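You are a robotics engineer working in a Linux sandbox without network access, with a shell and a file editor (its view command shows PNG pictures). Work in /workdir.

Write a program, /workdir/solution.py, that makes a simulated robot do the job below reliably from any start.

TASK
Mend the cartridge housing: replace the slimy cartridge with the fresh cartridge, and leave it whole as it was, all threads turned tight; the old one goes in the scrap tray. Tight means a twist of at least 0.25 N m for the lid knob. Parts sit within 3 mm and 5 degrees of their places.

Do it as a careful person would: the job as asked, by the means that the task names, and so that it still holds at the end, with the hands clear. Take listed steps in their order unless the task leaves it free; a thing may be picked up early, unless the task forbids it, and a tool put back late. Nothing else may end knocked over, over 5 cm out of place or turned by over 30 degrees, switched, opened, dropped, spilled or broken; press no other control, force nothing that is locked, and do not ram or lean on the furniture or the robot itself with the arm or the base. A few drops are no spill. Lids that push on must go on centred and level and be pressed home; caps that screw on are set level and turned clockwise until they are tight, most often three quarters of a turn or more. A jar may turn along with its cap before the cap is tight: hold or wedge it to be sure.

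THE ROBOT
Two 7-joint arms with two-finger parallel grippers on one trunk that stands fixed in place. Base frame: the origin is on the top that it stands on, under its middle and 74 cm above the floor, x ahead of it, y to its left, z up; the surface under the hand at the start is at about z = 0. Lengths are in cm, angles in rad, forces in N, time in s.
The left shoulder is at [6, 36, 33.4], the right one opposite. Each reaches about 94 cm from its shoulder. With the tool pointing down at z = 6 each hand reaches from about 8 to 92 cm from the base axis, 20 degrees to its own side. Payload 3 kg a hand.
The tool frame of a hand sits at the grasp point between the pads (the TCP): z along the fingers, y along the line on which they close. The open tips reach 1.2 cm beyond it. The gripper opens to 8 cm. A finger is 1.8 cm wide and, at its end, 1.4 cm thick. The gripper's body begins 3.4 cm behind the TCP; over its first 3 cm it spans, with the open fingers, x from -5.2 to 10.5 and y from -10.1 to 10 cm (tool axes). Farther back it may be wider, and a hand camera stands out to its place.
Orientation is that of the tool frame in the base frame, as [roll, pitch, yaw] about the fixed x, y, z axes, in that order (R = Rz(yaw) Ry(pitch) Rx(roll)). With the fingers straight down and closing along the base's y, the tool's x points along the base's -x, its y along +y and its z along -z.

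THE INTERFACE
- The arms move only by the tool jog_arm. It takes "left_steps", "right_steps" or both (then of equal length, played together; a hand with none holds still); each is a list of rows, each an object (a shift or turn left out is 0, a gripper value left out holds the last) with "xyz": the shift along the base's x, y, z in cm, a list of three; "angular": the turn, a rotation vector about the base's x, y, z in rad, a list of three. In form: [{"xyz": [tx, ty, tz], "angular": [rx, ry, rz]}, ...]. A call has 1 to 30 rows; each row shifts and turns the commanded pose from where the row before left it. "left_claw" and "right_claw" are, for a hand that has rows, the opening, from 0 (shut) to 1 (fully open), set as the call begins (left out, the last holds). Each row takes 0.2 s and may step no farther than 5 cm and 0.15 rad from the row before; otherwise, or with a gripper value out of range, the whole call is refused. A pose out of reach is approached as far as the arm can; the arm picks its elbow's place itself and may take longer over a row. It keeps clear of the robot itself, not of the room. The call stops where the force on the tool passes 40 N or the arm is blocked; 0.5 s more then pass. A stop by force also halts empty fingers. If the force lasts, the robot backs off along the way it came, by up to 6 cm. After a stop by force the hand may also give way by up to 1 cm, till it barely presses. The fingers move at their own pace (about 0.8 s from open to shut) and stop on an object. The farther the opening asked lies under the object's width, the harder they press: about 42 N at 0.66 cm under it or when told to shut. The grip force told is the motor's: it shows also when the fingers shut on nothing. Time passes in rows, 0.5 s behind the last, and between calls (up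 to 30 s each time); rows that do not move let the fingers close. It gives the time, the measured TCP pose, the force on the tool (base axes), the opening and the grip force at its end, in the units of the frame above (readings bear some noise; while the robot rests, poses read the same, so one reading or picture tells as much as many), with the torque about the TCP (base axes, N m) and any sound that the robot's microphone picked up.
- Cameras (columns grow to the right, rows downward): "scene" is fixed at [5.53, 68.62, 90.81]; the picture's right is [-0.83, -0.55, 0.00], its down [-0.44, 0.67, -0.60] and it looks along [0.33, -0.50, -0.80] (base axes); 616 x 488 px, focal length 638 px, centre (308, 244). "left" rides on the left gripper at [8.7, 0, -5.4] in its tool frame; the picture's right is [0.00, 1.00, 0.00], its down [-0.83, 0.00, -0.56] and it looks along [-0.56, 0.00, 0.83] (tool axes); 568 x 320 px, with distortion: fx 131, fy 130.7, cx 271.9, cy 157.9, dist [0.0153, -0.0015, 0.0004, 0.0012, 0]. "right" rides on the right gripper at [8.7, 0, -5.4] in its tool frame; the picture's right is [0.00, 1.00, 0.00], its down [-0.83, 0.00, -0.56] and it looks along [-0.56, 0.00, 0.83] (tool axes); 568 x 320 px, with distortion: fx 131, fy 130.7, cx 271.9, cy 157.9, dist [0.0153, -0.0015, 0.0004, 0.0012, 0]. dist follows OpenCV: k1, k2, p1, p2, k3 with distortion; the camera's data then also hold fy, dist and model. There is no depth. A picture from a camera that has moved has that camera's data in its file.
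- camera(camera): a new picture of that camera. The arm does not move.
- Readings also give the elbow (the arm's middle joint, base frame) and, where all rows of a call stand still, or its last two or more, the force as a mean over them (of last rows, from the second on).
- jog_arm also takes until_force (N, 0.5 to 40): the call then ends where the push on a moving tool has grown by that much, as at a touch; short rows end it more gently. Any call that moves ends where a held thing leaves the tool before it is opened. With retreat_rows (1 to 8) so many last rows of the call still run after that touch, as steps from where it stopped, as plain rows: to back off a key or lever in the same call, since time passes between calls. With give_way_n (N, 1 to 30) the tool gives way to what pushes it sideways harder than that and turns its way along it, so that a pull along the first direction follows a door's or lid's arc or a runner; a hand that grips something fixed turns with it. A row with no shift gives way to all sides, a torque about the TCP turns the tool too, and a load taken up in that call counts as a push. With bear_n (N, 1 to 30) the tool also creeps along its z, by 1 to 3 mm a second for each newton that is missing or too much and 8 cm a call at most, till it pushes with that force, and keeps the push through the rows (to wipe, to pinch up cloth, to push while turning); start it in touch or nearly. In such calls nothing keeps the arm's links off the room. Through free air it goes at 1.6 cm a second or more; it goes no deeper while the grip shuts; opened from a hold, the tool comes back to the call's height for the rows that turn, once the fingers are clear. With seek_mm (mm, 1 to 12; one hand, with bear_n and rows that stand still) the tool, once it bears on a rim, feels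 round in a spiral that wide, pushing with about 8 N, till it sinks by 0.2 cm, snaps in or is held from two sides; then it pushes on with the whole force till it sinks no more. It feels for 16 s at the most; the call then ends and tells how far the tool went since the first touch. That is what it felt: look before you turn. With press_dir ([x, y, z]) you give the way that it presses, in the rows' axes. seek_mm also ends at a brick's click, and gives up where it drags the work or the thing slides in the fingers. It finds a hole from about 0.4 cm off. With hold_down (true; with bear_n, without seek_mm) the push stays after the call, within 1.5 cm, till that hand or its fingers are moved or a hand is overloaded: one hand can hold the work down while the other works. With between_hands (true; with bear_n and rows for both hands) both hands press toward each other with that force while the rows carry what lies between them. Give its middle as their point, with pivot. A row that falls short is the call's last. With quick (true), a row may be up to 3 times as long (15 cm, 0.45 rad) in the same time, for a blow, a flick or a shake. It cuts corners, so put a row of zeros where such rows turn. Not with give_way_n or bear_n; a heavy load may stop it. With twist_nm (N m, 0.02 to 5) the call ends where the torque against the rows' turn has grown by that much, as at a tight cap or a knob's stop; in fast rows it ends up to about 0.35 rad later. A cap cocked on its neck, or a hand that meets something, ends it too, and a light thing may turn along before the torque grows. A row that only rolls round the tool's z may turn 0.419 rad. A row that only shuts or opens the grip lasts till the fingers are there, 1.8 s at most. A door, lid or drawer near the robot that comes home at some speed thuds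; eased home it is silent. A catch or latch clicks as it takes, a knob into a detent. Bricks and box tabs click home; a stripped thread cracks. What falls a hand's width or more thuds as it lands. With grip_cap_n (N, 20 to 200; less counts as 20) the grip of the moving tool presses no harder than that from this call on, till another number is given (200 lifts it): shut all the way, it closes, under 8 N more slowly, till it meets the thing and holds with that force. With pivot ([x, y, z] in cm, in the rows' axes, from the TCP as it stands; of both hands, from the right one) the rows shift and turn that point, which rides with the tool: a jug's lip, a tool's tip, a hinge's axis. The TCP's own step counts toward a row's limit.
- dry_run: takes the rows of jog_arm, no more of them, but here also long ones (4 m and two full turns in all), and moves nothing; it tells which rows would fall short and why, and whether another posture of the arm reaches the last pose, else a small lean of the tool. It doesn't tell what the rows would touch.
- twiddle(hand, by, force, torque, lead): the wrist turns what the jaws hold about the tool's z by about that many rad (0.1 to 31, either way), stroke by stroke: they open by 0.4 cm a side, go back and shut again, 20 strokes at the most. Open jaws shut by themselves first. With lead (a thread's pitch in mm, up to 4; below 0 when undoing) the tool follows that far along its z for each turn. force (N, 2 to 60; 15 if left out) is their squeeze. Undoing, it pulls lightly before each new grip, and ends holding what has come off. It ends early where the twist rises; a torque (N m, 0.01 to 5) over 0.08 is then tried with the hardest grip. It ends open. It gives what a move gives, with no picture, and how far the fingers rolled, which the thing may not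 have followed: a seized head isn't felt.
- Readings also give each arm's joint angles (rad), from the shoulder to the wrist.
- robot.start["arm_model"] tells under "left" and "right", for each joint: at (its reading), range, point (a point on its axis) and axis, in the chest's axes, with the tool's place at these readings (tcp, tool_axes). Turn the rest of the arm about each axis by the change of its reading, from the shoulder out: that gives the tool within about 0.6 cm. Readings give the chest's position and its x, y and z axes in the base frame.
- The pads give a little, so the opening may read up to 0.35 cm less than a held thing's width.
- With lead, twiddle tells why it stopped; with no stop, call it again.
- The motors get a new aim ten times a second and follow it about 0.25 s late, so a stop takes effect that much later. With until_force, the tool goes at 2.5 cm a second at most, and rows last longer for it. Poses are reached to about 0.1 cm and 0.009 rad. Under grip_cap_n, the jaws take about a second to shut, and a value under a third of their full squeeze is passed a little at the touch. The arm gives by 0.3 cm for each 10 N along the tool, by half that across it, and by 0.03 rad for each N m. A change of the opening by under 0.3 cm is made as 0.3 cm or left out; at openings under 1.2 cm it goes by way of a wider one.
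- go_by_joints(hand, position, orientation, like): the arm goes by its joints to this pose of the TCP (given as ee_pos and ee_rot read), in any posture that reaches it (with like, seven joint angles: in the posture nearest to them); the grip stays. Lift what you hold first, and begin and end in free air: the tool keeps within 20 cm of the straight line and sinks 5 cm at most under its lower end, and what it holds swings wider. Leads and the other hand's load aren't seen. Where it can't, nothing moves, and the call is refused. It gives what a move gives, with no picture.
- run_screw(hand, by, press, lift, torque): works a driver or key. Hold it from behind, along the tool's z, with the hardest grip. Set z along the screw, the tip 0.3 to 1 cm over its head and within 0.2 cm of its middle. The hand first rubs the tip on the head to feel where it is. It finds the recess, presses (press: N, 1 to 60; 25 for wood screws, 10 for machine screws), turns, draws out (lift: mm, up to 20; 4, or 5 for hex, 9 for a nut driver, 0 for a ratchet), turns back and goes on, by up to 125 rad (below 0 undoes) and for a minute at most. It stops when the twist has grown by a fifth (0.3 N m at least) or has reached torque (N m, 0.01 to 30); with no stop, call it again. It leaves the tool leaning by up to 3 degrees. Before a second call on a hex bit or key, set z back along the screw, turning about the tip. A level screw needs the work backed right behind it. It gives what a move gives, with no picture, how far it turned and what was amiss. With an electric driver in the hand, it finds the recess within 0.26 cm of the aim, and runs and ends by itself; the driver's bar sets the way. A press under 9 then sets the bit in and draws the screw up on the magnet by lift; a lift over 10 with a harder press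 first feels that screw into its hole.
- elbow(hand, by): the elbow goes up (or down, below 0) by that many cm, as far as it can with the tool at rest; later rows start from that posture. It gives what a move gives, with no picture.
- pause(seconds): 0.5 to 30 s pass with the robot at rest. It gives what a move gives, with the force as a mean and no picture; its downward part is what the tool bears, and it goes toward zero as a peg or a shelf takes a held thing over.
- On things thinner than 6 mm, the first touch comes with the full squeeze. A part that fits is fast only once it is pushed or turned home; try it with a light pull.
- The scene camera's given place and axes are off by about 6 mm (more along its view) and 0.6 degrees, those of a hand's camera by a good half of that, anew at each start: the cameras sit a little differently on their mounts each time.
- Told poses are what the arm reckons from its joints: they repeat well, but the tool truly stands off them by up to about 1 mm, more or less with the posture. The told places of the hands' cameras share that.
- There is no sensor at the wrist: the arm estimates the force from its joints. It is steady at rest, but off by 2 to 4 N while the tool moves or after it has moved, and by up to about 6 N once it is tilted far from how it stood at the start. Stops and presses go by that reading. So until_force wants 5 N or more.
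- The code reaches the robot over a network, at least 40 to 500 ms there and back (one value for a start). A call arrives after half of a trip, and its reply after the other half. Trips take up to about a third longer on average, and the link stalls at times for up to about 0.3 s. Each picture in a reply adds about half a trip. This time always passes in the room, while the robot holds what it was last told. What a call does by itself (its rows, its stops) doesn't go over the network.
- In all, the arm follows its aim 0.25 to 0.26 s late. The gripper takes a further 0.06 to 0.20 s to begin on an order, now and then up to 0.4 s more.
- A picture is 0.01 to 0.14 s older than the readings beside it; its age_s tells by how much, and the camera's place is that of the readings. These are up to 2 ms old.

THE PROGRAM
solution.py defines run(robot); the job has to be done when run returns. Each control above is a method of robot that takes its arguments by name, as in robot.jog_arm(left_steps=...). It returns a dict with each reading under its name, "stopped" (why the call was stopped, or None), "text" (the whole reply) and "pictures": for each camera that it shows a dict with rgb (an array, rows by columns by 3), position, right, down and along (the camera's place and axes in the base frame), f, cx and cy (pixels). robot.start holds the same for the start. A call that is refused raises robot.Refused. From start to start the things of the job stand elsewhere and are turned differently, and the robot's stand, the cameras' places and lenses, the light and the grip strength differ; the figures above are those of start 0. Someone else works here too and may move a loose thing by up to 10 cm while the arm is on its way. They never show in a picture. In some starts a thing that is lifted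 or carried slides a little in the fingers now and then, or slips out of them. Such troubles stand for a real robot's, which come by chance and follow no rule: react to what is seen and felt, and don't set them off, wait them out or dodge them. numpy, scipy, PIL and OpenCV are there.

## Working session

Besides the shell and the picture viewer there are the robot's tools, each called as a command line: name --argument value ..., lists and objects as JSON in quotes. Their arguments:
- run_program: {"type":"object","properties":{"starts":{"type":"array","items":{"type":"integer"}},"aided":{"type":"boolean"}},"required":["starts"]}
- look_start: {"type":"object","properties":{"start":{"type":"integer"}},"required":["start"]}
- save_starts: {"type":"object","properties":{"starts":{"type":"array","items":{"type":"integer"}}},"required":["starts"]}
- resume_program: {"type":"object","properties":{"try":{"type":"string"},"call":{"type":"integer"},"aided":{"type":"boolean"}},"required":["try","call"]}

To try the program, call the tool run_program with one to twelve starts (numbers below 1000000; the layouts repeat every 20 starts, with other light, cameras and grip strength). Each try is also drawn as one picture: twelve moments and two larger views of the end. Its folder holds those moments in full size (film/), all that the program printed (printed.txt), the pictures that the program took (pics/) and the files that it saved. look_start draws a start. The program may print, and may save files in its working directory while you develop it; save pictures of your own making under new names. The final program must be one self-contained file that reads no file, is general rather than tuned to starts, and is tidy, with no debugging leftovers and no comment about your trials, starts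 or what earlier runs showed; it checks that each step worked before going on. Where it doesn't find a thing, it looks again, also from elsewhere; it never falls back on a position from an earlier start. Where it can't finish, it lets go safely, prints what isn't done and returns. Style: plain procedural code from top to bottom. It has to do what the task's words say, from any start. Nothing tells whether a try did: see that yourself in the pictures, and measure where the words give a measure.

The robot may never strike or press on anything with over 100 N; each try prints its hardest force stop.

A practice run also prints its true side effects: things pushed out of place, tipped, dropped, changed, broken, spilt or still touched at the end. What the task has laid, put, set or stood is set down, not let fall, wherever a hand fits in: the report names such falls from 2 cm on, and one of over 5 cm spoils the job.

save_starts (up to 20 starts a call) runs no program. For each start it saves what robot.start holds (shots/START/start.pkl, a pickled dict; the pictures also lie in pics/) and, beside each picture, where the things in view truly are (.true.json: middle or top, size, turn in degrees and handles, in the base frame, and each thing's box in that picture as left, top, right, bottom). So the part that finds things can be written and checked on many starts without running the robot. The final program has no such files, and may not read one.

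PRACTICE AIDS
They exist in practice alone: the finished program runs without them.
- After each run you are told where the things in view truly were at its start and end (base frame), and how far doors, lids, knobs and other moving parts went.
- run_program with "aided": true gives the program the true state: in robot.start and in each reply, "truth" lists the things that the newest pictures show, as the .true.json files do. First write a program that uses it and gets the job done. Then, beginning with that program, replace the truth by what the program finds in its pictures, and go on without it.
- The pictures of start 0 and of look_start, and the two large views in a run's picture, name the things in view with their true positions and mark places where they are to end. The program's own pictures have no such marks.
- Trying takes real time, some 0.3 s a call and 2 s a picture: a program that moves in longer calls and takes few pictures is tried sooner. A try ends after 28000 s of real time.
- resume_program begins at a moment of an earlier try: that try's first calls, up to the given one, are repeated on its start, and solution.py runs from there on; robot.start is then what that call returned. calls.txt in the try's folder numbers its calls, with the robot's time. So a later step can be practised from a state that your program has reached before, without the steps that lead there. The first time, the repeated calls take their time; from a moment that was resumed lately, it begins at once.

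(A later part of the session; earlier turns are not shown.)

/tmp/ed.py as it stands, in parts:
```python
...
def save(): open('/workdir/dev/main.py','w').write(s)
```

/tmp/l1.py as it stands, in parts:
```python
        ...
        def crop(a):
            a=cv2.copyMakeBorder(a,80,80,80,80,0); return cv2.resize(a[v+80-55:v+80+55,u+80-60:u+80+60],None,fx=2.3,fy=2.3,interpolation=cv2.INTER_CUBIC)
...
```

```bash
cd /workdir; sed -n 420,800p solution.py
```

```text
    """The score and the place of the best match of a thing among the allowed cells."""
    score = np.mean([likeness(picture, kind, foot_z) for picture in pictures], axis=0) * allowed
    best = np.unravel_index(np.argmax(score), score.shape)
    return score[best], at(GRID[best], foot_z)


def outline(picture, foot, radius, height, mix):
    """Fit a part's round edge, seen from above: the misfit, the part's foot and a lobe's heading."""
    middle = foot + [0, 0, height]
    radii = radius + np.arange(-0.7, 0.71, 0.04)
    terms = np.stack([1 + 0 * TURN, np.cos(TURN), np.sin(TURN), np.cos(6 * TURN), np.sin(6 * TURN)], 1)
    image = cv2.GaussianBlur(picture['rgb'] @ np.array(mix, np.float32), (0, 0), 0.1 * radius)
    for _ in range(5):
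        values = cv2.GaussianBlur(sample(picture, image, circles(middle, radii)), (0, 0), 0.7, sigmaY=1.5)
        fall = np.maximum(values[:-1] - values[1:], 0)
        steep = (fall / (fall.max(0) + 1e-9)) ** 4 + 1e-9
        edge = (radii[1:] - 0.02) @ steep / steep.sum(0)
        trust = np.ones(len(TURN))
        for _ in range(6):
            fit = np.linalg.lstsq(terms * trust[:, None], edge * trust, rcond=None)[0]
            miss = edge - terms @ fit
            trust = 1 / np.hypot(1, miss / 0.05)
        middle = middle + [fit[1], fit[2], 0]
    middle = picture['position'] + (middle - picture['position']) * radius / fit[0]
    return np.percentile(np.abs(miss), 66), middle - [0, 0, height], np.arctan2(fit[4], fit[3]) / 6


def resting(kind, place, up):
    """The foot of a part with this axis whose middle is over a place on a surface."""
    foot = place - up * PARTS[kind]['height'] / 2
    foot[2] = place[2] + max(radius * np.hypot(*up[:2]) - height * up[2] for radius, height in PARTS[kind]['shape'])
    return foot


def silhouette(picture, kind, foot, up):
    """The pixels in which a picture would show a part's colour."""
    radii, heights = np.transpose(PARTS[kind]['shape'])
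    upright = circles(np.outer(heights, UP)[:, None], radii)[:, ::3]
    rings = (np.stack(project(picture, foot + tipped(upright, up)), -1) * 16).astype(np.int32)
    eye = (picture['position'] - foot) @ up
    mask = np.zeros(picture['open'].shape, np.uint8)
    for index in np.argsort(-np.maximum(heights[:-1] - eye, eye - heights[1:])):
        cv2.fillConvexPoly(mask, cv2.convexHull(np.vstack(rings[index:index + 2])),
                           int(index != PARTS[kind].get('pleats')), shift=4)
    return mask


def lie_of(pictures, kind, place):
    """Match a part near a place to some pictures by its colour: its foot and its axis, or None."""
    masks = [coloured(picture, kind).astype(np.uint8) for picture in pictures]
    seen = [picture['open'].astype(np.uint8) for picture in pictures]

    def lie(guess):
        up = axis(*guess[3:])
        return resting(kind, place + guess[:3], up), up

    def counts(guess):
        drawn = [silhouette(picture, kind, *lie(guess)) for picture in pictures]
        return [sum(cv2.countNonZero(a & b) for a, b in zip(drawn, layers)) for layers in (masks, seen)]

    def mismatch(guess):
        hits, area = counts(guess)
        return area - 2 * hits

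    levels = (PARTS[kind]['seat'] - 1.5, ROD_TOP) if on_housing(place) else (0.0, 1.2)
    near = [(-PARTS[kind]['radius'], PARTS[kind]['radius'])] * 2 + [levels]
    fits = [differential_evolution(mismatch, near + [(toward - 1.0, toward + 1.0), tilts], strategy='randtobest1bin',
                                   maxiter=50, popsize=7, recombination=0.9, tol=0, seed=0, polish=False)
            for toward in TURN[::18] for tilts in ((0.0, 1.3), (1.3, 2.0), (2.0, np.pi))]
    guess = min(fits, key=lambda fit: fit.fun).x
    hits, area = counts(guess)
    return lie(guess) if hits > 0.45 * area else None


def lie_upturned(pictures, place):
    """Match the upturned lid near a place to some pictures by its edges: its foot and its axis, or None."""
    shades = [np.log(picture['hue'][..., 2]) for picture in pictures]

    def lie(guess):
        up = -axis(np.arctan2(guess[4], guess[3]), np.hypot(*guess[3:]))
        return resting('lid', place + guess[:3], up), up

    def contrast(guess, shifts=np.zeros((1, 3)), width=0.2):
        foot, up = lie(guess)
        rings = [circles(UP * height, radius + side)[::2] for side in (-width, width) for radius, height in HOLLOW]
        points = foot + shifts[:, None] + tipped(np.vstack(rings), up)
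        inside, outside = np.split(np.stack([sample(*pair, points) for pair in zip(pictures, shades)]), 2, axis=2)
        return np.tanh(2 * (outside - inside)).mean((0, 2))

    near = plane(0.0)[::2, ::2][apart(GRID[::2, ::2], place) < 8.0] - place
    rough = []
    for tip in circles(np.zeros(3), [0.05, 0.3, 0.55, 0.75])[:, ::3, :2].reshape(-1, 2):
        scores = contrast([0, 0, 0, *tip], near, 0.35)
        rough.append((scores.max(), [*near[scores.argmax()], *tip]))
    options = dict(xtol=0.02, ftol=1e-3, direc=np.diag([0.3, 0.3, 0.3, 0.1, 0.1]))
    fit = min((minimize(lambda guess: -contrast(guess)[0], start, method='Powell', options=options)
               for _, start in sorted(rough)[-3:]), key=lambda fit: fit.fun)
    return lie(fit.x) if -fit.fun > 0.4 else None


def tray_outline(picture, foot):
    """The foot of the square tray near a place, or None."""
    yellow = (sample(picture, coloured(picture, 'tray'), plane(3.0)) > 0.5) & (apart(GRID, foot) < 12.5)
    if not yellow.any():
        return None
    middle, sides, _ = cv2.minAreaRect(GRID[yellow].astype(np.float32))
    return (at(middle, 0.0), 0.0) if 12.5 < min(sides) and max(sides) < 17.5 else None


# Finding things

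def view_from(robot, hand, xy, heights, lean=LEAN, liked_yaw=None, side=None, used=()):
    """A picture from above a point, or from off to one side, at a yaw not used yet and as low as there is room."""
    targets = [(at(xy, z) + (0.0 if side is None else 11.0 * heading(yaw + side))
                - attitude(yaw, lean).apply(CAMERA_IN_TOOL), yaw, lean)
               for z in heights for yaw in yaws(hand, xy) if all(abs(yaw - old) > 0.65 for old in used)]
    go(robot, hand, targets, liked_yaw)
    return snap(robot, hand)


def look_at(robot, hand, kind, **wishes):
    low = 36.0 if kind == 'tray' or apart(where[kind], where['tank']) < 8 else PARTS[kind]['height'] + 17.0
    return view_from(robot, hand, where[kind], (low, low + 10.0), **wishes)


def overview(robot, again=False):
    """Two pictures of the whole table; when looking again, from other places."""
    places = ((32.0, -34.0), (30.0, 4.0)) if again else ((42.0, -24.0), (40.0, 8.0))
    return [view_from(robot, 'right', xy, (54.0,), 0.35, 0.0) for xy in places]


def survey(robot):
    """Find the housing by its knob, the fresh cartridge and the tray, and map the other clutter."""
    pictures = []
    for again in (False, True):
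        pictures += overview(robot, again)
        seen = {kind: sighting(pictures, kind, z)
                for kind, z in (('knob', PARTS['knob']['seat']), ('fresh cartridge', 0.0), ('tray', 0.0))}
        if min(score for score, _ in seen.values()) > 0.55:
            break
    for kind, (score, foot) in seen.items():
        if score < 0.2:
            raise Stuck('the %s is not to be seen' % kind)
        where[kind] = foot
    room['ahead'] = table_edge(pictures) + 2.0
    mounted.extend(['old cartridge', 'lid', 'knob'])
    note_housing(where['knob'])
    busy = np.min([clutter_in(picture) for picture in pictures], axis=0)
    # What is neither table nor a known thing counts as a heap with steep sides.
    busy = cv2.dilate(busy, disc(2.0))
    room['clutter'] = np.minimum(4.5 * CELL * cv2.distanceTransform(busy, cv2.DIST_L2, 5), 27.0)


def table_edge(pictures):
    """How far ahead the grey table ends in front of the yellower wall."""
    xs = np.arange(58.0, 100.0, 0.5)
    strip = np.stack(np.meshgrid(xs, np.arange(-45.0, 5.0), 0.0, indexing='ij'), -1)[:, :, 0]
    yellow = np.median(np.hstack([sample(picture, picture['hue'][..., 1], strip) for picture in pictures]), axis=1)
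    return xs[np.argmax(np.convolve(yellow, np.repeat([1, -1], 6), 'valid')) + 6]


def clutter_in(picture):
    """The cells where a picture shows neither bare table nor a known thing; small gaps are closed."""
    odd = sample(picture, picture['open'] & ~coloured(picture, 'table'), plane(0.0)) > 0.5
    eye = picture['position']
    for kind, radius, top in (('tank', 13.0, 6.0), ('tank', 8.0, 21.0), ('fresh cartridge', 6.0, 12.5),
                              ('tray', 11.0, 3.0)):
        for scale in eye[2] / (eye[2] - np.linspace(0.0, top, 6)):
            odd &= apart(GRID, eye + (where[kind] - eye) * scale) > radius * scale
    odd = cv2.morphologyEx(cv2.medianBlur(odd.astype(np.uint8), 7), cv2.MORPH_CLOSE, disc(7.0))
    return odd | (sample(picture, picture['open'], plane(0.0)) < 0.5)


def note_housing(xy):
    where['tank'] = at(xy, 0.0)
    for kind in mounted:
        where[kind] = at(xy, PARTS[kind]['seat'])


def best_guess(pictures, kind, reach):
    """The score and the place of the best match within reach of where a thing was."""
    near = apart(GRID, where[kind]) < reach
    if kind in mounted or kind == 'tank':
        return sighting(pictures, kind, PARTS[kind]['seat'], near)
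    from_tank = apart(GRID, where['tank'])
    guesses = [sighting(pictures, kind, 0.0, near & (from_tank > 8.0) & (room['clutter'] < 9.0))]
    if kind != 'tray':
        guesses.append(sighting(pictures, kind, PARTS[kind]['seat'], near & (from_tank < 3.0)))
    return max(guesses, key=lambda guess: guess[0])


def measure(picture, kind, foot):
    """The foot of an upright thing near a place and a lobe's heading, by its clearest edge; or None."""
    if kind == 'tray':
        return tray_outline(picture, foot)
    misfit, foot, lobe_heading = min((outline(picture, foot, *edge) for edge in EDGES[kind]), key=lambda fit: fit[0])
    return (foot, lobe_heading) if misfit < 0.09 else None


def top_part():
    return mounted[-1] if mounted and mounted[-1] in ('knob', 'lid') else 'tank'


def calibrate(robot, hand):
    """Measure the error of a hand's camera: seen from three sides, the housing must stay put."""
    kind = top_part()
    for _ in range(3):
        terms, seen, used = [], [], []
        for turn in MIDDLE_YAW[hand] * np.array([0.6, -0.45, -1.5]):
            picture = look_at(robot, hand, kind, liked_yaw=bearing(hand, where['tank']) + turn, used=used)
            used.append(pose(hand)[1])
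            score, foot = best_guess([picture], kind, 13.0)
            fit = measure(picture, kind, foot) if score > 0.3 else None
            if fit:
                note_housing(fit[0])
                tool = Rotation.from_euler('xyz', readings[hand + '_ee_rot']).as_matrix()
                terms.append(np.hstack([np.eye(3, 2), -tool]))
                seen.append(fit[0] - [0, 0, PARTS[kind]['seat']])
        if len(seen) == 3:
            fit, miss = np.linalg.lstsq(np.vstack(terms), np.hstack(seen), rcond=None)[:2]
            if len(miss) and miss[0] < 0.2 ** 2:
                camera_shift[hand] = fit[2:]
                note_housing(fit[:2])
                return
        park(robot, hand)
    raise Stuck('the housing cannot be measured')


def search(robot, kind, again):
    score, foot = best_guess(overview(robot, again), kind, 200.0)
    if score > 0.15:
        where[kind] = foot


def find(robot, kind, hand=None):
    """Measure a thing from straight above, looking elsewhere if it has gone. True if it stands upright."""
    searches = misses = 0
    for _ in range(10):
        eye = hand or hand_for(where[kind])
        if eye not in camera_shift:
            calibrate(robot, eye)
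        picture = look_at(robot, eye, kind)
        score, foot = best_guess([picture], kind, 25.0)
        if score < 0.3:
            if searches == 2:
                break
            search(robot, kind, searches > 0)
            searches += 1
            continue
        fit = measure(picture, kind, foot)
        # A fallen part seems to sit in the table, or, if it is the upturned lid, to hover over it.
        if fit is None or (kind != 'tank' and fit[0][2] < -0.7) or (kind == 'lid' and 2.5 < fit[0][2] < 5.0):
            where[kind] = foot
            misses += 1
            if misses == 3:
                return False
            continue
        foot, lobe[kind] = fit
        play = 0.3 if kind == 'knob' else 0.45
        level = PARTS[kind]['seat'] if kind in mounted or on_housing(foot) else 0.0
        if -0.7 < foot[2] - level < play:
            foot[2] = level
        if kind != 'tray' and apart(foot, where['tray']) < 6.0 and foot[2] < 1.0:
            foot[2] = TRAY_FLOOR
        if kind in mounted or kind == 'tank':
            note_housing(foot)
        where[kind] = foot
        if apart(foot, picture['position']) < 1.5:
            return True
    raise Stuck('the %s is not to be found' % kind)


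def study(robot, hand, kind):
    """Look at a fallen part from three sides. Notes its foot and tells its axis."""
    middle = bearing(hand, where[kind]) + MIDDLE_YAW[hand]
    pictures = [look_at(robot, hand, kind, liked_yaw=middle + side, side=side) for side in (-1.2, 0.0, 1.2)]
    place = at(where[kind], 0.0)
    fit = (kind == 'lid' and not on_housing(place) and lie_upturned(pictures, place)) or lie_of(pictures, kind, place)
    where[kind], up = fit or (where[kind], None)
    return up


def free_spot(hand, kind):
    """A bare place near a part where a hand can set it aside, if possible without carrying it over others."""
    busy, overhang = room['clutter'] > 0, 0.0
    for name, foot in where.items():
        if name != kind:
            busy = busy | (apart(GRID, foot) < PARTS[name]['radius'] + (3.0 if name == 'tank' else 0.0))
        if name != kind and not on_housing(foot):
            overhang += np.maximum(PARTS[name]['radius'] + PARTS[kind]['radius'] - off_line(foot, where[kind], GRID), 0)
    if kind != 'fresh cartridge':
        busy = busy | (off_line(GRID, where['fresh cartridge'], where['tank']) < 3.0)
    free = CELL * cv2.distanceTransform((~busy).astype(np.uint8), cv2.DIST_L2, 5) - PARTS[kind]['radius']
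    usable = (free > 2.0) & (GRID[..., 0] > 24) & (GRID[..., 0] < room['ahead'] - 16) & (np.abs(GRID) < 56).all(-1)
    if not usable.any():
        raise Stuck('there is no room to set the %s aside' % kind)
    cost = (apart(GRID, where[kind]) + 4 * np.maximum(6.0 - free, 0) + 2 * awkwardness(hand, GRID) + 2 * overhang
            + 3 * np.maximum(22.0 - apart(GRID, where['tank']), 0)
            + 6 * np.maximum(38.0 - apart(GRID, SHOULDER[hand]), 0))
    return at(GRID[usable][np.argmin(cost[usable])], 0.0)


# Handling things

def grip_pose(kind, foot, up, yaw, lean, aside=0.14):
    """The hand's pose on a part. A leaning hand keeps a little aside, for the tank's rod."""
    place = foot + up * PARTS[kind]['grip'] + heading(yaw) * aside * lean
    return at(place, max(place[2], 1.8)), yaw, lean


def slant(up, yaw, lean):
    """How far a part's axis leans towards one finger of a hand, and how much more than the hand it leans back."""
    x, y, z = attitude(yaw, lean).inv().apply(up)
    return abs(np.arcsin(y)), np.arctan2(-x, -z)


def tilt_left(up, yaw, lean):
    """The least tilt with which a hand can set down a part that it takes so."""
    across, skew = slant(up, yaw, lean)
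    return np.arccos(np.cos(across) * np.cos(skew + np.clip(-skew, *SWING)))


def grips(hand, kind, up):
    """The poses in which a hand can take a part with this axis."""
    foot = where[kind]
    if up[2] > 0.99:
        step = np.pi / 6 if barred and not on_housing(foot) else np.pi / 3  # on the lobes, if need be
        choice = yaws(hand, foot, lobe[kind] + np.pi / 6, step) if kind == 'knob' else yaws(hand, foot)
        angles = [(yaw, lean) for yaw in choice for lean in PARTS[kind]['leans'][:1 if on_housing(foot) else None]]
    else:
        angles = [(yaw, lean) for yaw in yaws(hand, foot, np.arctan2(up[1], up[0])) for lean in ANY_LEAN
                  if kind == 'knob' or (np.abs(slant(up, yaw, lean)) < (0.2, 1.3)).all()]
    return [grip_pose(kind, foot, up, yaw, lean, 0.7) for yaw, lean in angles]


def wall_grips(hand, up):
    """The poses in which a hand can take the upturned lid by its wall."""
    return [(where['lid'] + up + side * heading(yaw + np.pi / 2), yaw, lean) for side in (-5.9, 5.9)
            for yaw in yaws(hand, where['lid'], np.arctan2(up[1], up[0])) for lean in ANY_LEAN[:-1]
            if (np.abs(slant(-up, yaw, lean)) < (0.12, 0.4)).all()]


def reach_for(robot, hand, targets, kind, up, opening):
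    """Lower the open hand to the best of some poses on a part. True if it got there."""
    park(robot, other(hand))
    to_tank = bearing(hand, where['tank'])
    for _ in range(2):
        start = pose(hand)
        liked_yaw = {'knob': to_tank, 'lid': to_tank + turned.get('lid', 0.0)}.get(kind, start[1])
        way = best_way(robot, hand, targets,
                       lambda target: way_over(start, target) + [target, raised(target, target[0][2] + 22.0)],
                       kind, liked_yaw, lambda yaw, lean: 30 * tilt_left(up, yaw, lean))
        if way:
            break
        park(robot, hand)
    else:
        return False
    if move(robot, hand, way[:-2], grip_cap_n=PARTS[kind]['squeeze'], **{hand + '_claw': opening / 8.0}):
        feel_down(robot, hand, way[-2])
        if np.linalg.norm(pose(hand)[0] - way[-2][0]) < 0.5:
            return True
    barred.append(way[-2])
    return False


def surround(robot, hand, kind, up=UP):
    """Put the open fingers round a part that has just been measured. True if they got there."""
    foot = where[kind]
    opening = 6.4 if on_housing(foot) and 'cartridge' in kind else 7.2
    if not reach_for(robot, hand, grips(hand, kind, up), kind, up, opening):
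        return False
    move(robot, hand, [grip_pose(kind, foot, up, *pose(hand)[1:])])
    return True


def turn_knob(robot, hand, sense, **options):
    """Turn the knob up (-1) or down (1) its rod till it stops. Tells why it did."""
    for _ in range(9):
        place, yaw, _ = pose(hand)
        move(robot, hand, [(at(place, PARTS['knob']['seat'] + PARTS['knob']['grip'] + 0.2), yaw, 0.0)])
        readings.update(robot.twiddle(hand=hand, by=7 * sense, force=20, lead=1.25 * sense, **options))
```

```bash
cd /workdir; sed -n 800,1100p solution.py
```

```text
        readings.update(robot.twiddle(hand=hand, by=7 * sense, force=20, lead=1.25 * sense, **options))
        if readings['stopped'] and (sense > 0 or 'come off' in readings['stopped']):
            return readings['stopped']
    return ''


def pick(robot, hand, kind, up):
    """Grip a part that has just been measured; the knob is undone from its rod. True if it is held."""
    if surround(robot, hand, kind, up):
        if kind != 'knob' or not on_housing(where[kind]) or turn_knob(robot, hand, -1):
            jaws(robot, hand, 0.0)
            if holds(hand):
                return True
    let_go(robot, hand)
    return False


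def let_go(robot, hand):
    if readings[hand + '_finger_gap'] < 6.0:
        jaws(robot, hand, 6.4)
    place, yaw, lean = pose(hand)
    move(robot, hand, [(place + heading(yaw) * 0.7 * lean + [0, 0, 5.0], yaw, lean)], 2.0)
    if twisted(hand):
        park(robot, hand)


def carry_way(kind, start, target):
    """The way of a held part up, across and down to the target."""
    part = PARTS[kind]
    sweep = part['radius'] + 2.0 + part['grip'] * min(abs(target[2] - start[2]), 1.0)
    return way_across(start, target, lambda a, b: max(tallest(a, b, sweep, kind) + part['grip'] + 1.8,
                                                      tallest(a, b, 13.0, kind) + 2.0, start[0][2] + 2.0)) + [target]


def lower(robot, hand, target):
    """Lower a held part till it rests. Tells how far above the target that is."""
    place, yaw, lean = target
    if feel_down(robot, hand, (place + [0, 0, 2.0], yaw, lean)) and holds(hand):
        feel_down(robot, hand, (place - [0, 0, 1.0], yaw, lean), 0.25)
    return pose(hand)[0][2] - place[2]


def set_down(robot, hand, kind, goal, skew):
    """Take a held part, which leans by skew more than the hand, to a goal. True if it rests there."""
    start = pose(hand)
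    lean = np.clip(-skew, *SWING)
    axes = {yaw: axis(yaw, lean + skew) for yaw in yaws(hand, goal, start[1])}
    targets = [grip_pose(kind, resting(kind, goal, up), up, yaw, lean) for yaw, up in axes.items()]
    as_found = start[1] - turned.setdefault(kind, 0.0)
    way = best_way(robot, hand, targets, lambda target: carry_way(kind, start, target), kind, start[1],
                   lambda yaw, lean: 6 * abs(yaw - as_found) if kind == 'lid' and on_housing(goal) else 0.0)
    carried = way and move(robot, hand, way[:-1], 3.0)
    turned[kind] += pose(hand)[1] - start[1]
    if not carried or not holds(hand):
        return False
    high = lower(robot, hand, way[-1])
    if not on_housing(goal):
        return holds(hand) and high < 1.8
    if 0.35 < high < 2.5 and holds(hand):
        readings.update(robot.jog_arm(**{hand + '_steps': [STILL] * 3}, bear_n=10, seek_mm=4, press_dir=[0, 0, -1]))
        high = pose(hand)[0][2] - way[-1][0][2]
    return holds(hand) and -0.6 < high < (0.45 if kind == 'knob' else 1.3)


def deliver(robot, hand, kind, goal, up):
    """Leave a held part at a goal, or else in a free place, or else where it was. True if it was left at the goal."""
    taken, clutter = pose(hand), room['clutter'].copy()
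    skew = slant(up, *taken[1:])[1]
    for attempt in range(4):
        spot = free_spot(hand, kind) if attempt else goal
        done = set_down(robot, hand, kind, spot, skew)
        if not holds(hand):
            print('The %s slipped out of the fingers and has to be found again.' % kind)
        if done or not holds(hand):
            where[kind] = spot.copy() if done else at(pose(hand)[0], 0.0)
            let_go(robot, hand)
            return done and not attempt
        if spot[2] == 0.0:
            room['clutter'][apart(GRID, spot) < PARTS[kind]['radius']] = 6.0
    room['clutter'] = clutter
    barred.append(taken)
    if not move(robot, hand, carry_way(kind, pose(hand), taken)[:-1], 3.0) or lower(robot, hand, taken) > 1.8:
        raise Stuck('the %s cannot be set down' % kind)
    let_go(robot, hand)
    return False


def shift(robot, hand, kind, goal):
    """Take a measured, upright part to a goal. True if it was left there."""
    if not pick(robot, hand, kind, UP):
        return False
    if kind in mounted:
        mounted.remove(kind)
    return deliver(robot, hand, kind, goal, UP)


def pick_upturned(robot, hand, up):
    """Grip the upturned lid by its wall. True if it is held."""
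    if reach_for(robot, hand, wall_grips(hand, up), 'lid', -up, 6.0):
        jaws(robot, hand, 0.0)
        if holds(hand, 1.2):
            return True
    let_go(robot, hand)
    return False


def hand_over(robot, giver, up):
    """Offer the upturned lid, boss first, to the other hand, which sets it down; or else put it back."""
    taker, picked = other(giver), pose(giver)
    facing = -MIRROR[giver] * np.pi / 2
    ahead, side = heading(facing), np.sign((where['lid'] - picked[0]) @ heading(picked[1] + np.pi / 2))
    place = MEETING - 4.5 * ahead - 5.9 * side * heading(facing + np.pi / 2)
    yaw = facing + 0.2 * side  # the slope of its wall tilts the lid in the fingers
    lean = -np.pi / 2 - slant(-up, *picked[1:])[1]
    offer = way_across(picked, (place, yaw, 0.0), lambda a, b: tallest(a, b, 14.0, 'lid') + 10.0) + [(place, yaw, lean)]
    meet = [(MEETING + 25.0 * ahead, -facing, 0.0), (MEETING + 9.0 * ahead, -facing, -np.pi / 2)]
    offered = in_reach(robot, giver, offer) and move(robot, giver, offer, 3.0)
    if offered and move(robot, taker, meet, **{taker + '_claw': 0.9}):
        feel_down(robot, taker, (MEETING, -facing, -np.pi / 2))
        jaws(robot, taker, 0.0)
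        if holds(taker):
            jaws(robot, giver, 5.0)
            move(robot, giver, [(place - 9.0 * ahead, yaw, lean), (place - 20.0 * ahead, yaw, 0.0)])
            park(robot, giver)
            deliver(robot, taker, 'lid', free_spot(taker, 'lid'), ahead)
            return
        move(robot, taker, meet[::-1], **{taker + '_claw': 0.9})
    park(robot, taker)
    if offered and holds(giver, 1.2):
        move(robot, giver, offer[-2::-1], 3.0)
    if holds(giver, 1.2):
        feel_down(robot, giver, picked)
    where['lid'] = at(pose(giver)[0], 0.0)
    let_go(robot, giver)


def stand_up(robot, kind, up):
    """Stand a fallen part in a free place, with the hand that takes it more easily or else with the other."""
    upturned = kind == 'lid' and up[2] < 0

    def effort(hand):
        costs = [burden(hand, target, kind) + 30 * tilt_left(-up if upturned else up, *target[1:])
                 for target in (wall_grips(hand, up) if upturned else grips(hand, kind, up))]
        return min(costs, default=np.inf) + awkwardness(hand, where[kind])

    for hand in sorted(SHOULDER, key=effort):
        if upturned and pick_upturned(robot, hand, up):
            hand_over(robot, hand, up)
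            return
        if not upturned and pick(robot, hand, kind, up):
            deliver(robot, hand, kind, free_spot(hand, kind), up)
            return


def is_aside(kind, up):
    clear = apart(where[kind], where['tank']) > PARTS[kind]['radius'] + 9.0
    return clear and (where[kind][2] < 0.2 or up[2] < 0.99)


def is_scrapped(kind, up):
    middle = where[kind] + up * PARTS[kind]['height'] / 2
    return apart(middle, where['tray']) < 3.2 and middle[2] < 7.5


def find_upright(robot, kind, hand=None, enough=lambda kind, up: False):
    """Measure a thing and stand it up if it has fallen over. True if it lies well enough as it is."""
    for attempt in range(8):
        if find(robot, kind, hand):
            return enough(kind, UP)
        if 'shape' in PARTS[kind] and kind not in mounted:
            up = study(robot, hand_for(where[kind]), kind)
            if up is None:
                search(robot, kind, attempt % 2)
            elif enough(kind, up):
                return True
            else:
                stand_up(robot, kind, up)
    raise Stuck('the %s does not stand upright' % kind)


# The steps of the job

def set_aside(robot, kind):
    for _ in range(TRIES):
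        if find_upright(robot, kind, enough=is_aside):
            return
        hand = hand_for(where[kind])
        shift(robot, hand, kind, free_spot(hand, kind))
    raise Stuck('the %s cannot be taken off' % kind)


def scrap(robot, kind):
    for _ in range(TRIES):
        find_upright(robot, 'tray')
        hand = hand_for(where['tray'] if on_housing(where[kind]) else where[kind])
        if find_upright(robot, kind, hand, is_scrapped):
            return
        if not shift(robot, hand, kind, where['tray'] + [0, 0, TRAY_FLOOR]):
            if find_upright(robot, kind, enough=is_scrapped):
                return
    raise Stuck('the %s cannot be put into the tray' % kind)


def seat(robot, kind):
    """Put a part into its place in the housing; the knob comes to rest on the start of its thread."""
    slack = THREAD if kind == 'knob' else 0.0
    for _ in range(TRIES):
        hand = hand_for(where[kind])
        find_upright(robot, top_part(), hand)
        goal = at(where['tank'], PARTS[kind]['seat'] + slack)
        find_upright(robot, kind)
        done = shift(robot, hand_for(where[kind]), kind, goal)
        find_upright(robot, kind, hand if done else None)
        if apart(where[kind], goal) < 0.25 + slack / 2 and abs(where[kind][2] - goal[2]) <= slack:
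            return
        if kind != 'fresh cartridge' and on_housing(where[kind]):
            set_aside(robot, kind)
    raise Stuck('the %s does not go into its place' % kind)


def tighten(robot, hand, kind):
    """Run the knob down its rod. True if a further twist no longer moves it and it sits on the lid."""
    tight = False
    for _ in range(3):
        if not find(robot, kind, hand) or not on_housing(where[kind]):
            return False
        if tight:
            return where[kind][2] == PARTS[kind]['seat']
        if surround(robot, hand, kind) and turn_knob(robot, hand, 1, torque=0.5):
            readings.update(robot.twiddle(hand=hand, by=0.6, force=20, lead=1.25, torque=0.45))
            tight = 'torque asked for' in (readings['stopped'] or '') and readings['fingers rolled'] < 0.25
        let_go(robot, hand)
    return False


def fit(robot, kind):
    for _ in range(3):
        seat(robot, kind)
        if kind != 'knob' or tighten(robot, 'right', kind):
            mounted.append(kind)
            return
        set_aside(robot, kind)
    raise Stuck('the %s does not turn tight' % kind)


def run(robot):
    for notes in (where, mounted, lobe, turned, camera_shift, room, barred):
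        notes.clear()
    readings.update(robot.start)
    room['ahead'] = 68.0
    steps = [('take the knob off', set_aside, 'knob'), ('take the lid off', set_aside, 'lid'),
             ('scrap the old cartridge', scrap, 'old cartridge'),
             ('put the fresh cartridge in', fit, 'fresh cartridge'),
             ('put the lid on', fit, 'lid'), ('turn the knob tight', fit, 'knob')]
    try:
        survey(robot)
        while steps:
            _, action, kind = steps[0]
            action(robot, kind)
            steps.pop(0)
        print('Done: the fresh cartridge is in, the knob is tight and the old cartridge is in the tray.')
    except (Stuck, robot.Refused) as trouble:
        print('Stopped: %s. Not done: %s.' % (trouble, ', '.join(words for words, _, _ in steps)))
    for hand in ('left', 'right'):
        try:
            if holds(hand, 0.2):
                place, yaw, lean = pose(hand)
                feel_down(robot, hand, (at(place, 1.0), yaw, lean))
                let_go(robot, hand)
            park(robot, hand)
        except (Stuck, robot.Refused) as trouble:
            print('The %s hand is not parked: %s.' % (hand, trouble))
```

run_program --starts '[324,325,326,327,328,329,330,331,332,333,334,335]'

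```text
start 324: the program ran to its end; ended at 1025 s after 365 calls; force stops 0; side effects: none; picture: runs/067_start324/film.png
truly, at the start (base frame, cm): fresh cartridge middle [13.4, -12.9, 6.3], turned 24.0 degrees; housing lid middle [30.0, 5.0, 15.6], turned -90.0 degrees; lid knob middle [30.0, 5.0, 19.9], turned -90.0 degrees; scrap top [29.7, 32.2, 0.4], turned -66.0 degrees; leaflet middle [53.7, 21.5, 13.3], turned -96.0 degrees
truly, at the end (base frame, cm): fresh cartridge middle [30.0, 4.9, 8.3], turned 31.0 degrees; housing lid middle [30.1, 4.9, 15.6], turned -91.0 degrees; lid knob middle [30.0, 5.0, 19.9], turned 53.0 degrees; slimy cartridge middle [29.8, 32.1, 6.7], turned -104.0 degrees; scrap top [29.7, 32.2, 0.4], turned -66.0 degrees
The fresh cartridge slipped out of the fingers and has to be found again.
The knob slipped out of the fingers and has to be found again.
The knob slipped out of the fingers and has to be found again.
Done: the fresh cartridge is in, the knob is tight and the old cartridge is in the tray.

start 325: the program ran to its end; ended at 617 s after 193 calls; force stops 0; side effects: none; picture: runs/067_start325/film.png
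truly, at the start (base frame, cm): fresh cartridge middle [34.5, -32.9, 6.3], turned -110.0 degrees; housing lid middle [25.0, -10.0, 15.6], turned -90.0 degrees; lid knob middle [25.0, -10.0, 19.9], turned -90.0 degrees; scrap top [25.0, 19.9, 0.4], turned -92.0 degrees; leaflet middle [52.4, 25.3, 13.3], turned -101.0 degrees; housing tank middle [25.0, -10.0, 9.9], turned -90.0 degrees
truly, at the end (base frame, cm): housing lid middle [24.8, -10.2, 15.6], turned -92.0 degrees; lid knob middle [24.8, -10.1, 19.9], turned -142.0 degrees; slimy cartridge middle [25.1, 19.9, 6.7], turned -118.0 degrees; scrap top [25.0, 19.9, 0.4], turned -92.0 degrees
Done: the fresh cartridge is in, the knob is tight and the old cartridge is in the tray.

start 326: the program ran to its end; ended at 695 s after 212 calls; force stops 0; side effects: none; picture: runs/067_start326/film.png
truly, at the start (base frame, cm): fresh cartridge middle [17.5, -16.7, 6.3], turned -44.0 degrees; housing lid middle [25.0, 5.0, 15.6], turned -90.0 degrees; lid knob middle [25.0, 5.0, 19.9], turned -90.0 degrees; scrap top [34.0, 32.1, 0.4], turned -103.0 degrees; leaflet middle [56.5, 34.2, 13.3], turned -88.0 degrees; scrap tray middle [34.0, 32.1, 1.5], turned -103.0 degrees
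truly, at the end (base frame, cm): housing lid middle [25.1, 4.5, 15.6], turned -24.0 degrees; lid knob middle [25.2, 4.4, 19.9], turned 172.0 degrees; slimy cartridge middle [34.1, 31.8, 6.7], turned -83.0 degrees; scrap top [34.0, 32.1, 0.4], turned -103.0 degrees
The knob slipped out of the fingers and has to be found again.
Done: the fresh cartridge is in, the knob is tight and the old cartridge is in the tray.

start 327: the program ran to its end; ended at 654 s after 186 calls; force stops 0; side effects: none; picture: runs/067_start327/film.png
truly, at the start (base frame, cm): fresh cartridge middle [33.3, -26.4, 6.3], turned -5.0 degrees; housing lid middle [35.0, -5.0, 15.6], turned -90.0 degrees; lid knob middle [35.0, -5.0, 19.9], turned -90.0 degrees; scrap top [30.5, 22.1, 0.4], turned -82.0 degrees; leaflet middle [65.6, 21.1, 13.3], turned -96.0 degrees
truly, at the end (base frame, cm): fresh cartridge middle [35.0, -5.0, 8.3], turned -6.0 degrees; housing lid middle [34.8, -5.1, 15.6], turned -91.0 degrees; lid knob middle [34.9, -5.1, 19.9], turned -144.0 degrees; slimy cartridge middle [30.6, 22.0, 6.7], turned -90.0 degrees; scrap top [30.5, 22.1, 0.4], turned -82.0 degrees
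Done: the fresh cartridge is in, the knob is tight and the old cartridge is in the tray.

start 328: the program ran to its end; ended at 630 s after 187 calls; force stops 0; side effects: none; picture: runs/067_start328/film.png
truly, at the start (base frame, cm): fresh cartridge middle [17.7, -20.6, 6.3], turned -121.0 degrees; housing lid middle [30.0, 5.0, 15.6], turned -90.0 degrees; lid knob middle [30.0, 5.0, 19.9], turned -90.0 degrees; scrap top [26.0, 32.4, 0.4], turned -92.0 degrees; leaflet middle [49.8, 42.6, 13.3], turned -94.0 degrees
truly, at the end (base frame, cm): housing lid middle [29.9, 5.0, 15.6], turned -91.0 degrees; lid knob middle [30.0, 5.0, 19.9], turned -134.0 degrees; slimy cartridge middle [26.2, 32.4, 6.7], turned -135.0 degrees; scrap top [26.0, 32.4, 0.4], turned -92.0 degrees
Done: the fresh cartridge is in, the knob is tight and the old cartridge is in the tray.

start 329: the program ran to its end; ended at 728 s after 240 calls; force stops 0; side effects: none; picture: runs/067_start329/film.png
truly, at the start (base frame, cm): fresh cartridge middle [24.5, -37.9, 6.3], turned 1.0 degrees; housing lid middle [25.0, -10.0, 15.6], turned -90.0 degrees; lid knob middle [25.0, -10.0, 19.9], turned -90.0 degrees; scrap top [20.0, 11.5, 0.4], turned -95.0 degrees; leaflet middle [45.7, 22.6, 13.3], turned -87.0 degrees; housing tank middle [25.0, -10.0, 9.9], turned -90.0 degrees
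truly, at the end (base frame, cm): fresh cartridge middle [25.1, -10.1, 8.3], turned 0.0 degrees; housing lid middle [25.1, -10.1, 15.6], turned -89.0 degrees; lid knob middle [25.0, -10.0, 19.9], turned 160.0 degrees; slimy cartridge middle [19.9, 11.4, 6.7], turned -88.0 degrees; scrap top [20.0, 11.5, 0.4], turned -95.0 degrees
The lid slipped out of the fingers and has to be found again.
The knob slipped out of the fingers and has to be found again.
Done: the fresh cartridge is in, the knob is tight and the old cartridge is in the tray.

start 330: the program ran to its end; ended at 674 s after 197 calls; force stops 0; side effects: none; picture: runs/067_start330/film.png
truly, at the start (base frame, cm): fresh cartridge middle [38.6, -23.7, 6.3], turned 85.0 degrees; housing lid middle [25.0, -5.0, 15.6], turned -90.0 degrees; lid knob middle [25.0, -5.0, 19.9], turned -90.0 degrees; scrap top [24.7, 22.2, 0.4], turned -112.0 degrees; leaflet middle [47.9, 34.0, 13.3], turned -89.0 degrees
truly, at the end (base frame, cm): housing lid middle [24.9, -5.1, 15.6], turned -90.0 degrees; lid knob middle [24.9, -5.1, 19.9], turned -146.0 degrees; slimy cartridge middle [24.7, 22.2, 6.7], turned -120.0 degrees
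Done: the fresh cartridge is in, the knob is tight and the old cartridge is in the tray.

start 331: the program ran to its end; ended at 809 s after 235 calls; force stops 1, the hardest at 40 N; side effects: none; picture: runs/067_start331/film.png
truly, at the start (base frame, cm): fresh cartridge middle [26.9, -27.2, 6.3], turned 101.0 degrees; housing lid middle [25.0, 0.0, 15.6], turned -90.0 degrees; lid knob middle [25.0, 0.0, 19.9], turned -90.0 degrees; scrap top [25.6, 30.0, 0.4], turned -119.0 degrees; leaflet middle [50.4, 23.3, 13.3], turned -92.0 degrees
truly, at the end (base frame, cm): housing lid middle [25.0, -0.1, 15.6], turned -91.0 degrees; lid knob middle [24.9, -0.1, 19.9], turned 165.0 degrees; slimy cartridge middle [25.8, 29.8, 6.7], turned -135.0 degrees; scrap top [25.6, 30.0, 0.4], turned -119.0 degrees
The lid slipped out of the fingers and has to be found again.
The knob slipped out of the fingers and has to be found again.
Done: the fresh cartridge is in, the knob is tight and the old cartridge is in the tray.

start 332: the program ran to its end; ended at 600 s after 186 calls; force stops 0; side effects: none; picture: runs/067_start332/film.png
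truly, at the start (base frame, cm): fresh cartridge middle [12.7, -21.2, 6.3], turned -110.0 degrees; housing lid middle [30.0, -5.0, 15.6], turned -90.0 degrees; lid knob middle [30.0, -5.0, 19.9], turned -90.0 degrees; scrap top [26.7, 21.2, 0.4], turned -116.0 degrees; leaflet middle [59.1, 18.6, 13.3], turned -90.0 degrees
truly, at the end (base frame, cm): fresh cartridge middle [29.9, -5.1, 8.3], turned -109.0 degrees; housing lid middle [30.0, -5.1, 15.6], turned -89.0 degrees; lid knob middle [30.0, -5.1, 19.9], turned -147.0 degrees; slimy cartridge middle [26.7, 21.1, 6.7], turned -90.0 degrees; scrap top [26.7, 21.2, 0.4], turned -116.0 degrees
Done: the fresh cartridge is in, the knob is tight and the old cartridge is in the tray.

start 333: the program ran to its end; ended at 697 s after 189 calls; force stops 0; side effects: none; picture: runs/067_start333/film.png
truly, at the start (base frame, cm): fresh cartridge middle [34.5, -23.4, 6.3], turned 20.0 degrees; housing lid middle [35.0, 5.0, 15.6], turned -90.0 degrees; lid knob middle [35.0, 5.0, 19.9], turned -90.0 degrees; scrap top [36.6, 29.5, 0.4], turned -85.0 degrees; leaflet middle [57.2, 44.1, 13.3], turned -93.0 degrees; scrap tray middle [36.6, 29.5, 1.5], turned -85.0 degrees; housing tank middle [35.0, 5.0, 9.9], turned -90.0 degrees
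truly, at the end (base frame, cm): housing lid middle [34.9, 5.0, 15.6], turned -89.0 degrees; lid knob middle [35.0, 5.0, 19.9], turned 106.0 degrees; slimy cartridge middle [36.7, 29.4, 6.7], turned 180.0 degrees; scrap top [36.6, 29.5, 0.4], turned -85.0 degrees
Done: the fresh cartridge is in, the knob is tight and the old cartridge is in the tray.

start 334: the program ran to its end; ended at 632 s after 192 calls; force stops 0; side effects: none; picture: runs/067_start334/film.png
truly, at the start (base frame, cm): fresh cartridge middle [19.4, -27.0, 6.3], turned -59.0 degrees; housing lid middle [30.0, -5.0, 15.6], turned -90.0 degrees; lid knob middle [30.0, -5.0, 19.9], turned -90.0 degrees; scrap top [26.7, 19.6, 0.4], turned -110.0 degrees; leaflet middle [60.3, 19.3, 13.3], turned -83.0 degrees
truly, at the end (base frame, cm): fresh cartridge middle [30.0, -5.1, 8.3], turned -59.0 degrees; housing lid middle [30.1, -5.0, 15.6], turned -89.0 degrees; lid knob middle [30.0, -5.0, 19.9], turned -135.0 degrees; slimy cartridge middle [26.7, 19.6, 6.7], turned -90.0 degrees; scrap top [26.7, 19.6, 0.4], turned -110.0 degrees
Done: the fresh cartridge is in, the knob is tight and the old cartridge is in the tray.

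start 335: the program ran to its end; ended at 665 s after 185 calls; force stops 0; side effects: none; picture: runs/067_start335/film.png
truly, at the start (base frame, cm): fresh cartridge middle [20.0, -26.5, 6.3], turned -61.0 degrees; housing lid middle [30.0, 0.0, 15.6], turned -90.0 degrees; lid knob middle [30.0, 0.0, 19.9], turned -90.0 degrees; scrap top [25.0, 28.8, 0.4], turned -95.0 degrees; leaflet middle [57.1, 26.1, 13.3], turned -103.0 degrees
truly, at the end (base frame, cm): fresh cartridge middle [30.0, 0.0, 8.3], turned -62.0 degrees; housing lid middle [30.1, 0.0, 15.6], turned -91.0 degrees; lid knob middle [30.0, 0.0, 19.9], turned -133.0 degrees; slimy cartridge middle [25.1, 28.6, 6.7], turned -90.0 degrees; scrap top [25.0, 28.8, 0.4], turned -95.0 degrees
Done: the fresh cartridge is in, the knob is tight and the old cartridge is in the tray.
```

```bash
cd /workdir; ls runs/067_start326 runs/067_start326/pics | head -80; cat runs/067_start326/printed.txt; cat dev/g.sh; cut -c1-220 runs/067_start326/calls.txt | head -5
```

```text
runs/067_start326:
calls.txt
film
film.png
pics
printed.txt
solution.py

runs/067_start326/pics:
000_left.json
000_left.png
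000_right.json
000_right.png
000_scene.json
000_scene.png
005_right.json
005_right.png
008_right.json
008_right.png
013_right.json
013_right.png
017_right.json
017_right.png
020_right.json
020_right.png
024_right.json
024_right.png
051_right.json
051_right.png
054_right.json
054_right.png
079_right.json
079_right.png
082_right.json
082_right.png
100_right.json
100_right.png
105_left.json
105_left.png
108_left.json
108_left.png
111_left.json
111_left.png
115_left.json
115_left.png
119_left.json
119_left.png
124_left.json
124_left.png
140_left.json
140_left.png
143_left.json
143_left.png
149_right.json
149_right.png
153_right.json
153_right.png
169_right.json
169_right.png
172_right.json
172_right.png
177_right.json
177_right.png
193_right.json
193_right.png
196_right.json
196_right.png
200_right.json
200_right.png
216_right.json
216_right.png
220_right.json
220_right.png
241_right.json
241_right.png
The knob slipped out of the fingers and has to be found again.
Done: the fresh cartridge is in, the knob is tight and the old cartridge is in the tray.
g () 
{ 
    echo "== $1";
    awk -v a=$2 -v b=$3 '$1>=a && $1<=b' runs/$R"_start"$1/log.txt | grep -v -E "snap|best_guess|measure|feel_down" | sed 's/stopped in row [0-9]* (\(right\|left\) hand)://; s/the force on the tool changed.*/TOUCH/; s/; the comm.*//' | awk '/unreachable/{n++; if(n<4)print; next}{if(n>3)print "   ..."n; n=0; print}' | cut -c1-250
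}
1 3.4 s jog_arm
2 3.5 s dry_run
3 6.0 s jog_arm
4 6.1 s camera
5 6.2 s dry_run
```

View /workdir/runs/067_start326/film.png

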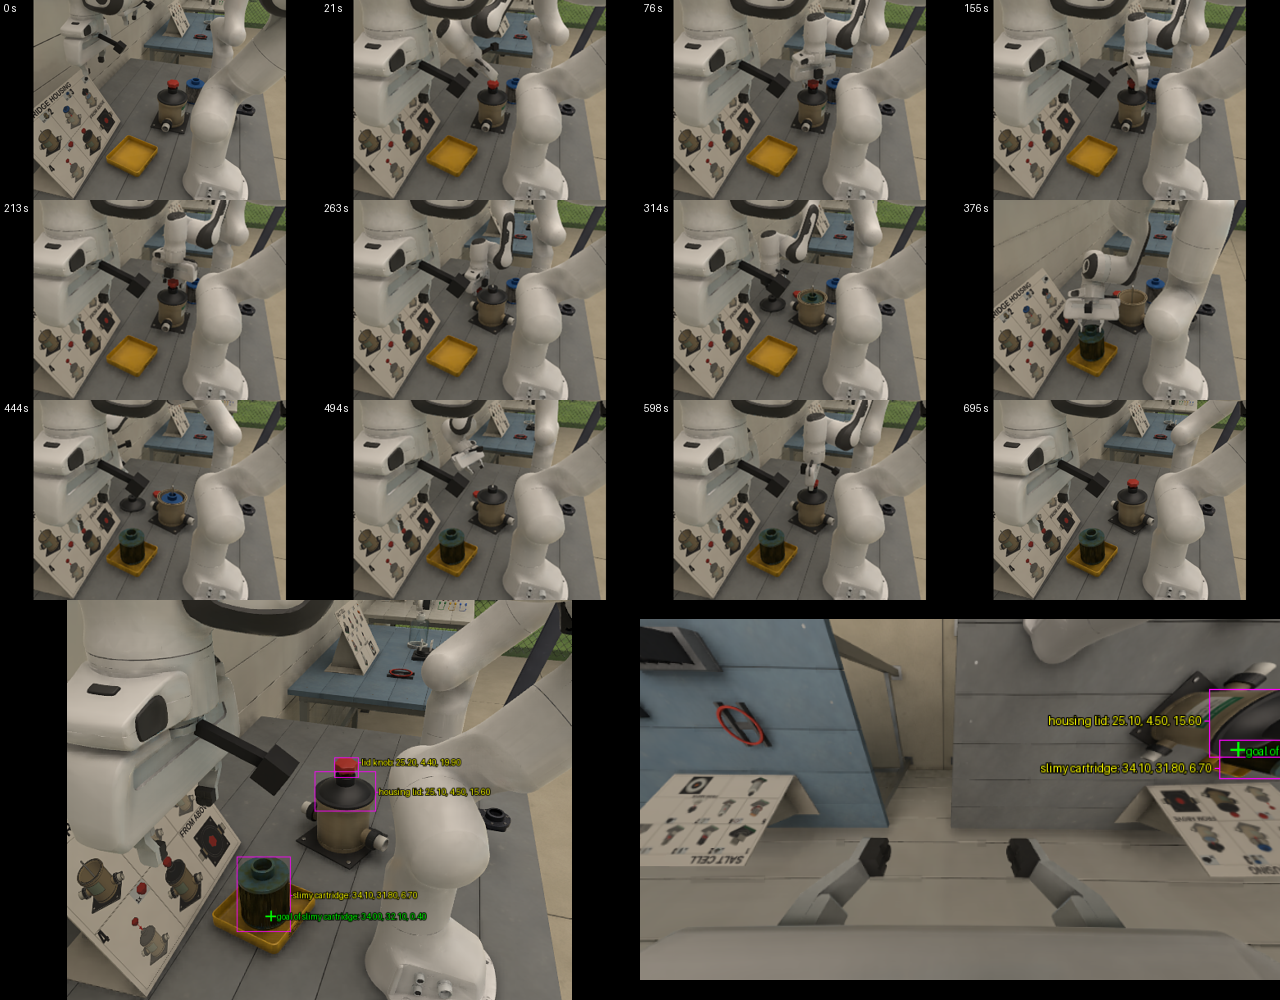

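```bash
cd /workdir; ls runs/067_start326/film; sed -n 20,62p runs/067_start326/calls.txt; python3 - <<'E'
from PIL import Image, ImageDraw
import glob
fs=sorted(glob.glob('runs/067_start326/film/*'))
print(fs)
ims=[Image.open(f) for f in fs]
print([i.size for i in ims])
W=Image.new('RGB',(4*320,3*320))
for k,(f,i) in enumerate(zip(fs,ims[:12])):
    c=i.crop((250,160,430,340)).resize((320,320),Image.LANCZOS)
    ImageDraw.Draw(c).text((3,3),f.split('/')[-1],fill='yellow')
    W.paste(c,((k%4)*320,(k//4)*320))
W.save('/tmp/v.png')
E
```

```text
00_0s.png
01_21s.png
02_76s.png
03_155s.png
04_213s.png
05_263s.png
06_314s.png
07_376s.png
08_444s.png
09_494s.png
10_598s.png
11_695s.png
20 26.7 s camera
21 26.9 s dry_run
22 31.1 s jog_arm
23 33.6 s jog_arm
24 34.8 s jog_arm
25 36.0 s jog_arm
26 75.7 s twiddle
27 76.8 s jog_arm
28 117.2 s twiddle
29 118.3 s jog_arm
30 155.1 s twiddle
31 156.2 s jog_arm
32 189.3 s twiddle
33 191.1 s jog_arm
34 191.5 s dry_run
35 192.7 s jog_arm
36 195.1 s jog_arm
37 196.7 s jog_arm
38 197.0 s dry_run
39 201.6 s jog_arm
40 203.6 s elbow
41 203.7 s camera
42 204.1 s dry_run
43 205.7 s jog_arm
44 205.8 s camera
45 206.1 s dry_run
46 210.2 s jog_arm
47 212.7 s jog_arm
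48 213.9 s jog_arm
49 215.1 s jog_arm
50 229.3 s twiddle
51 230.5 s jog_arm
52 247.7 s twiddle
53 249.4 s jog_arm
54 249.7 s dry_run
55 254.1 s jog_arm
56 262.9 s jog_arm
57 265.9 s jog_arm
58 267.0 s jog_arm
59 269.2 s jog_arm
60 270.8 s jog_arm
61 271.1 s dry_run
62 276.7 s jog_arm
['runs/067_start326/film/00_0s.png', 'runs/067_start326/film/01_21s.png', 'runs/067_start326/film/02_76s.png', 'runs/067_start326/film/03_155s.png', 'runs/067_start326/film/04_213s.png', 'runs/067_start326/film/05_263s.png', 'runs/067_start326/film/06_314s.png', 'runs/067_start326/film/07_376s.png', 'runs/067_start326/film/08_444s.png', 'runs/067_start326/film/09_494s.png', 'runs/067_start326/film/10_598s.png', 'runs/067_start326/film/11_695s.png']
[(640, 400), (640, 400), (640, 400), (640, 400), (640, 400), (640, 400), (640, 400), (640, 400), (640, 400), (640, 400), (640, 400), (640, 400)]
```

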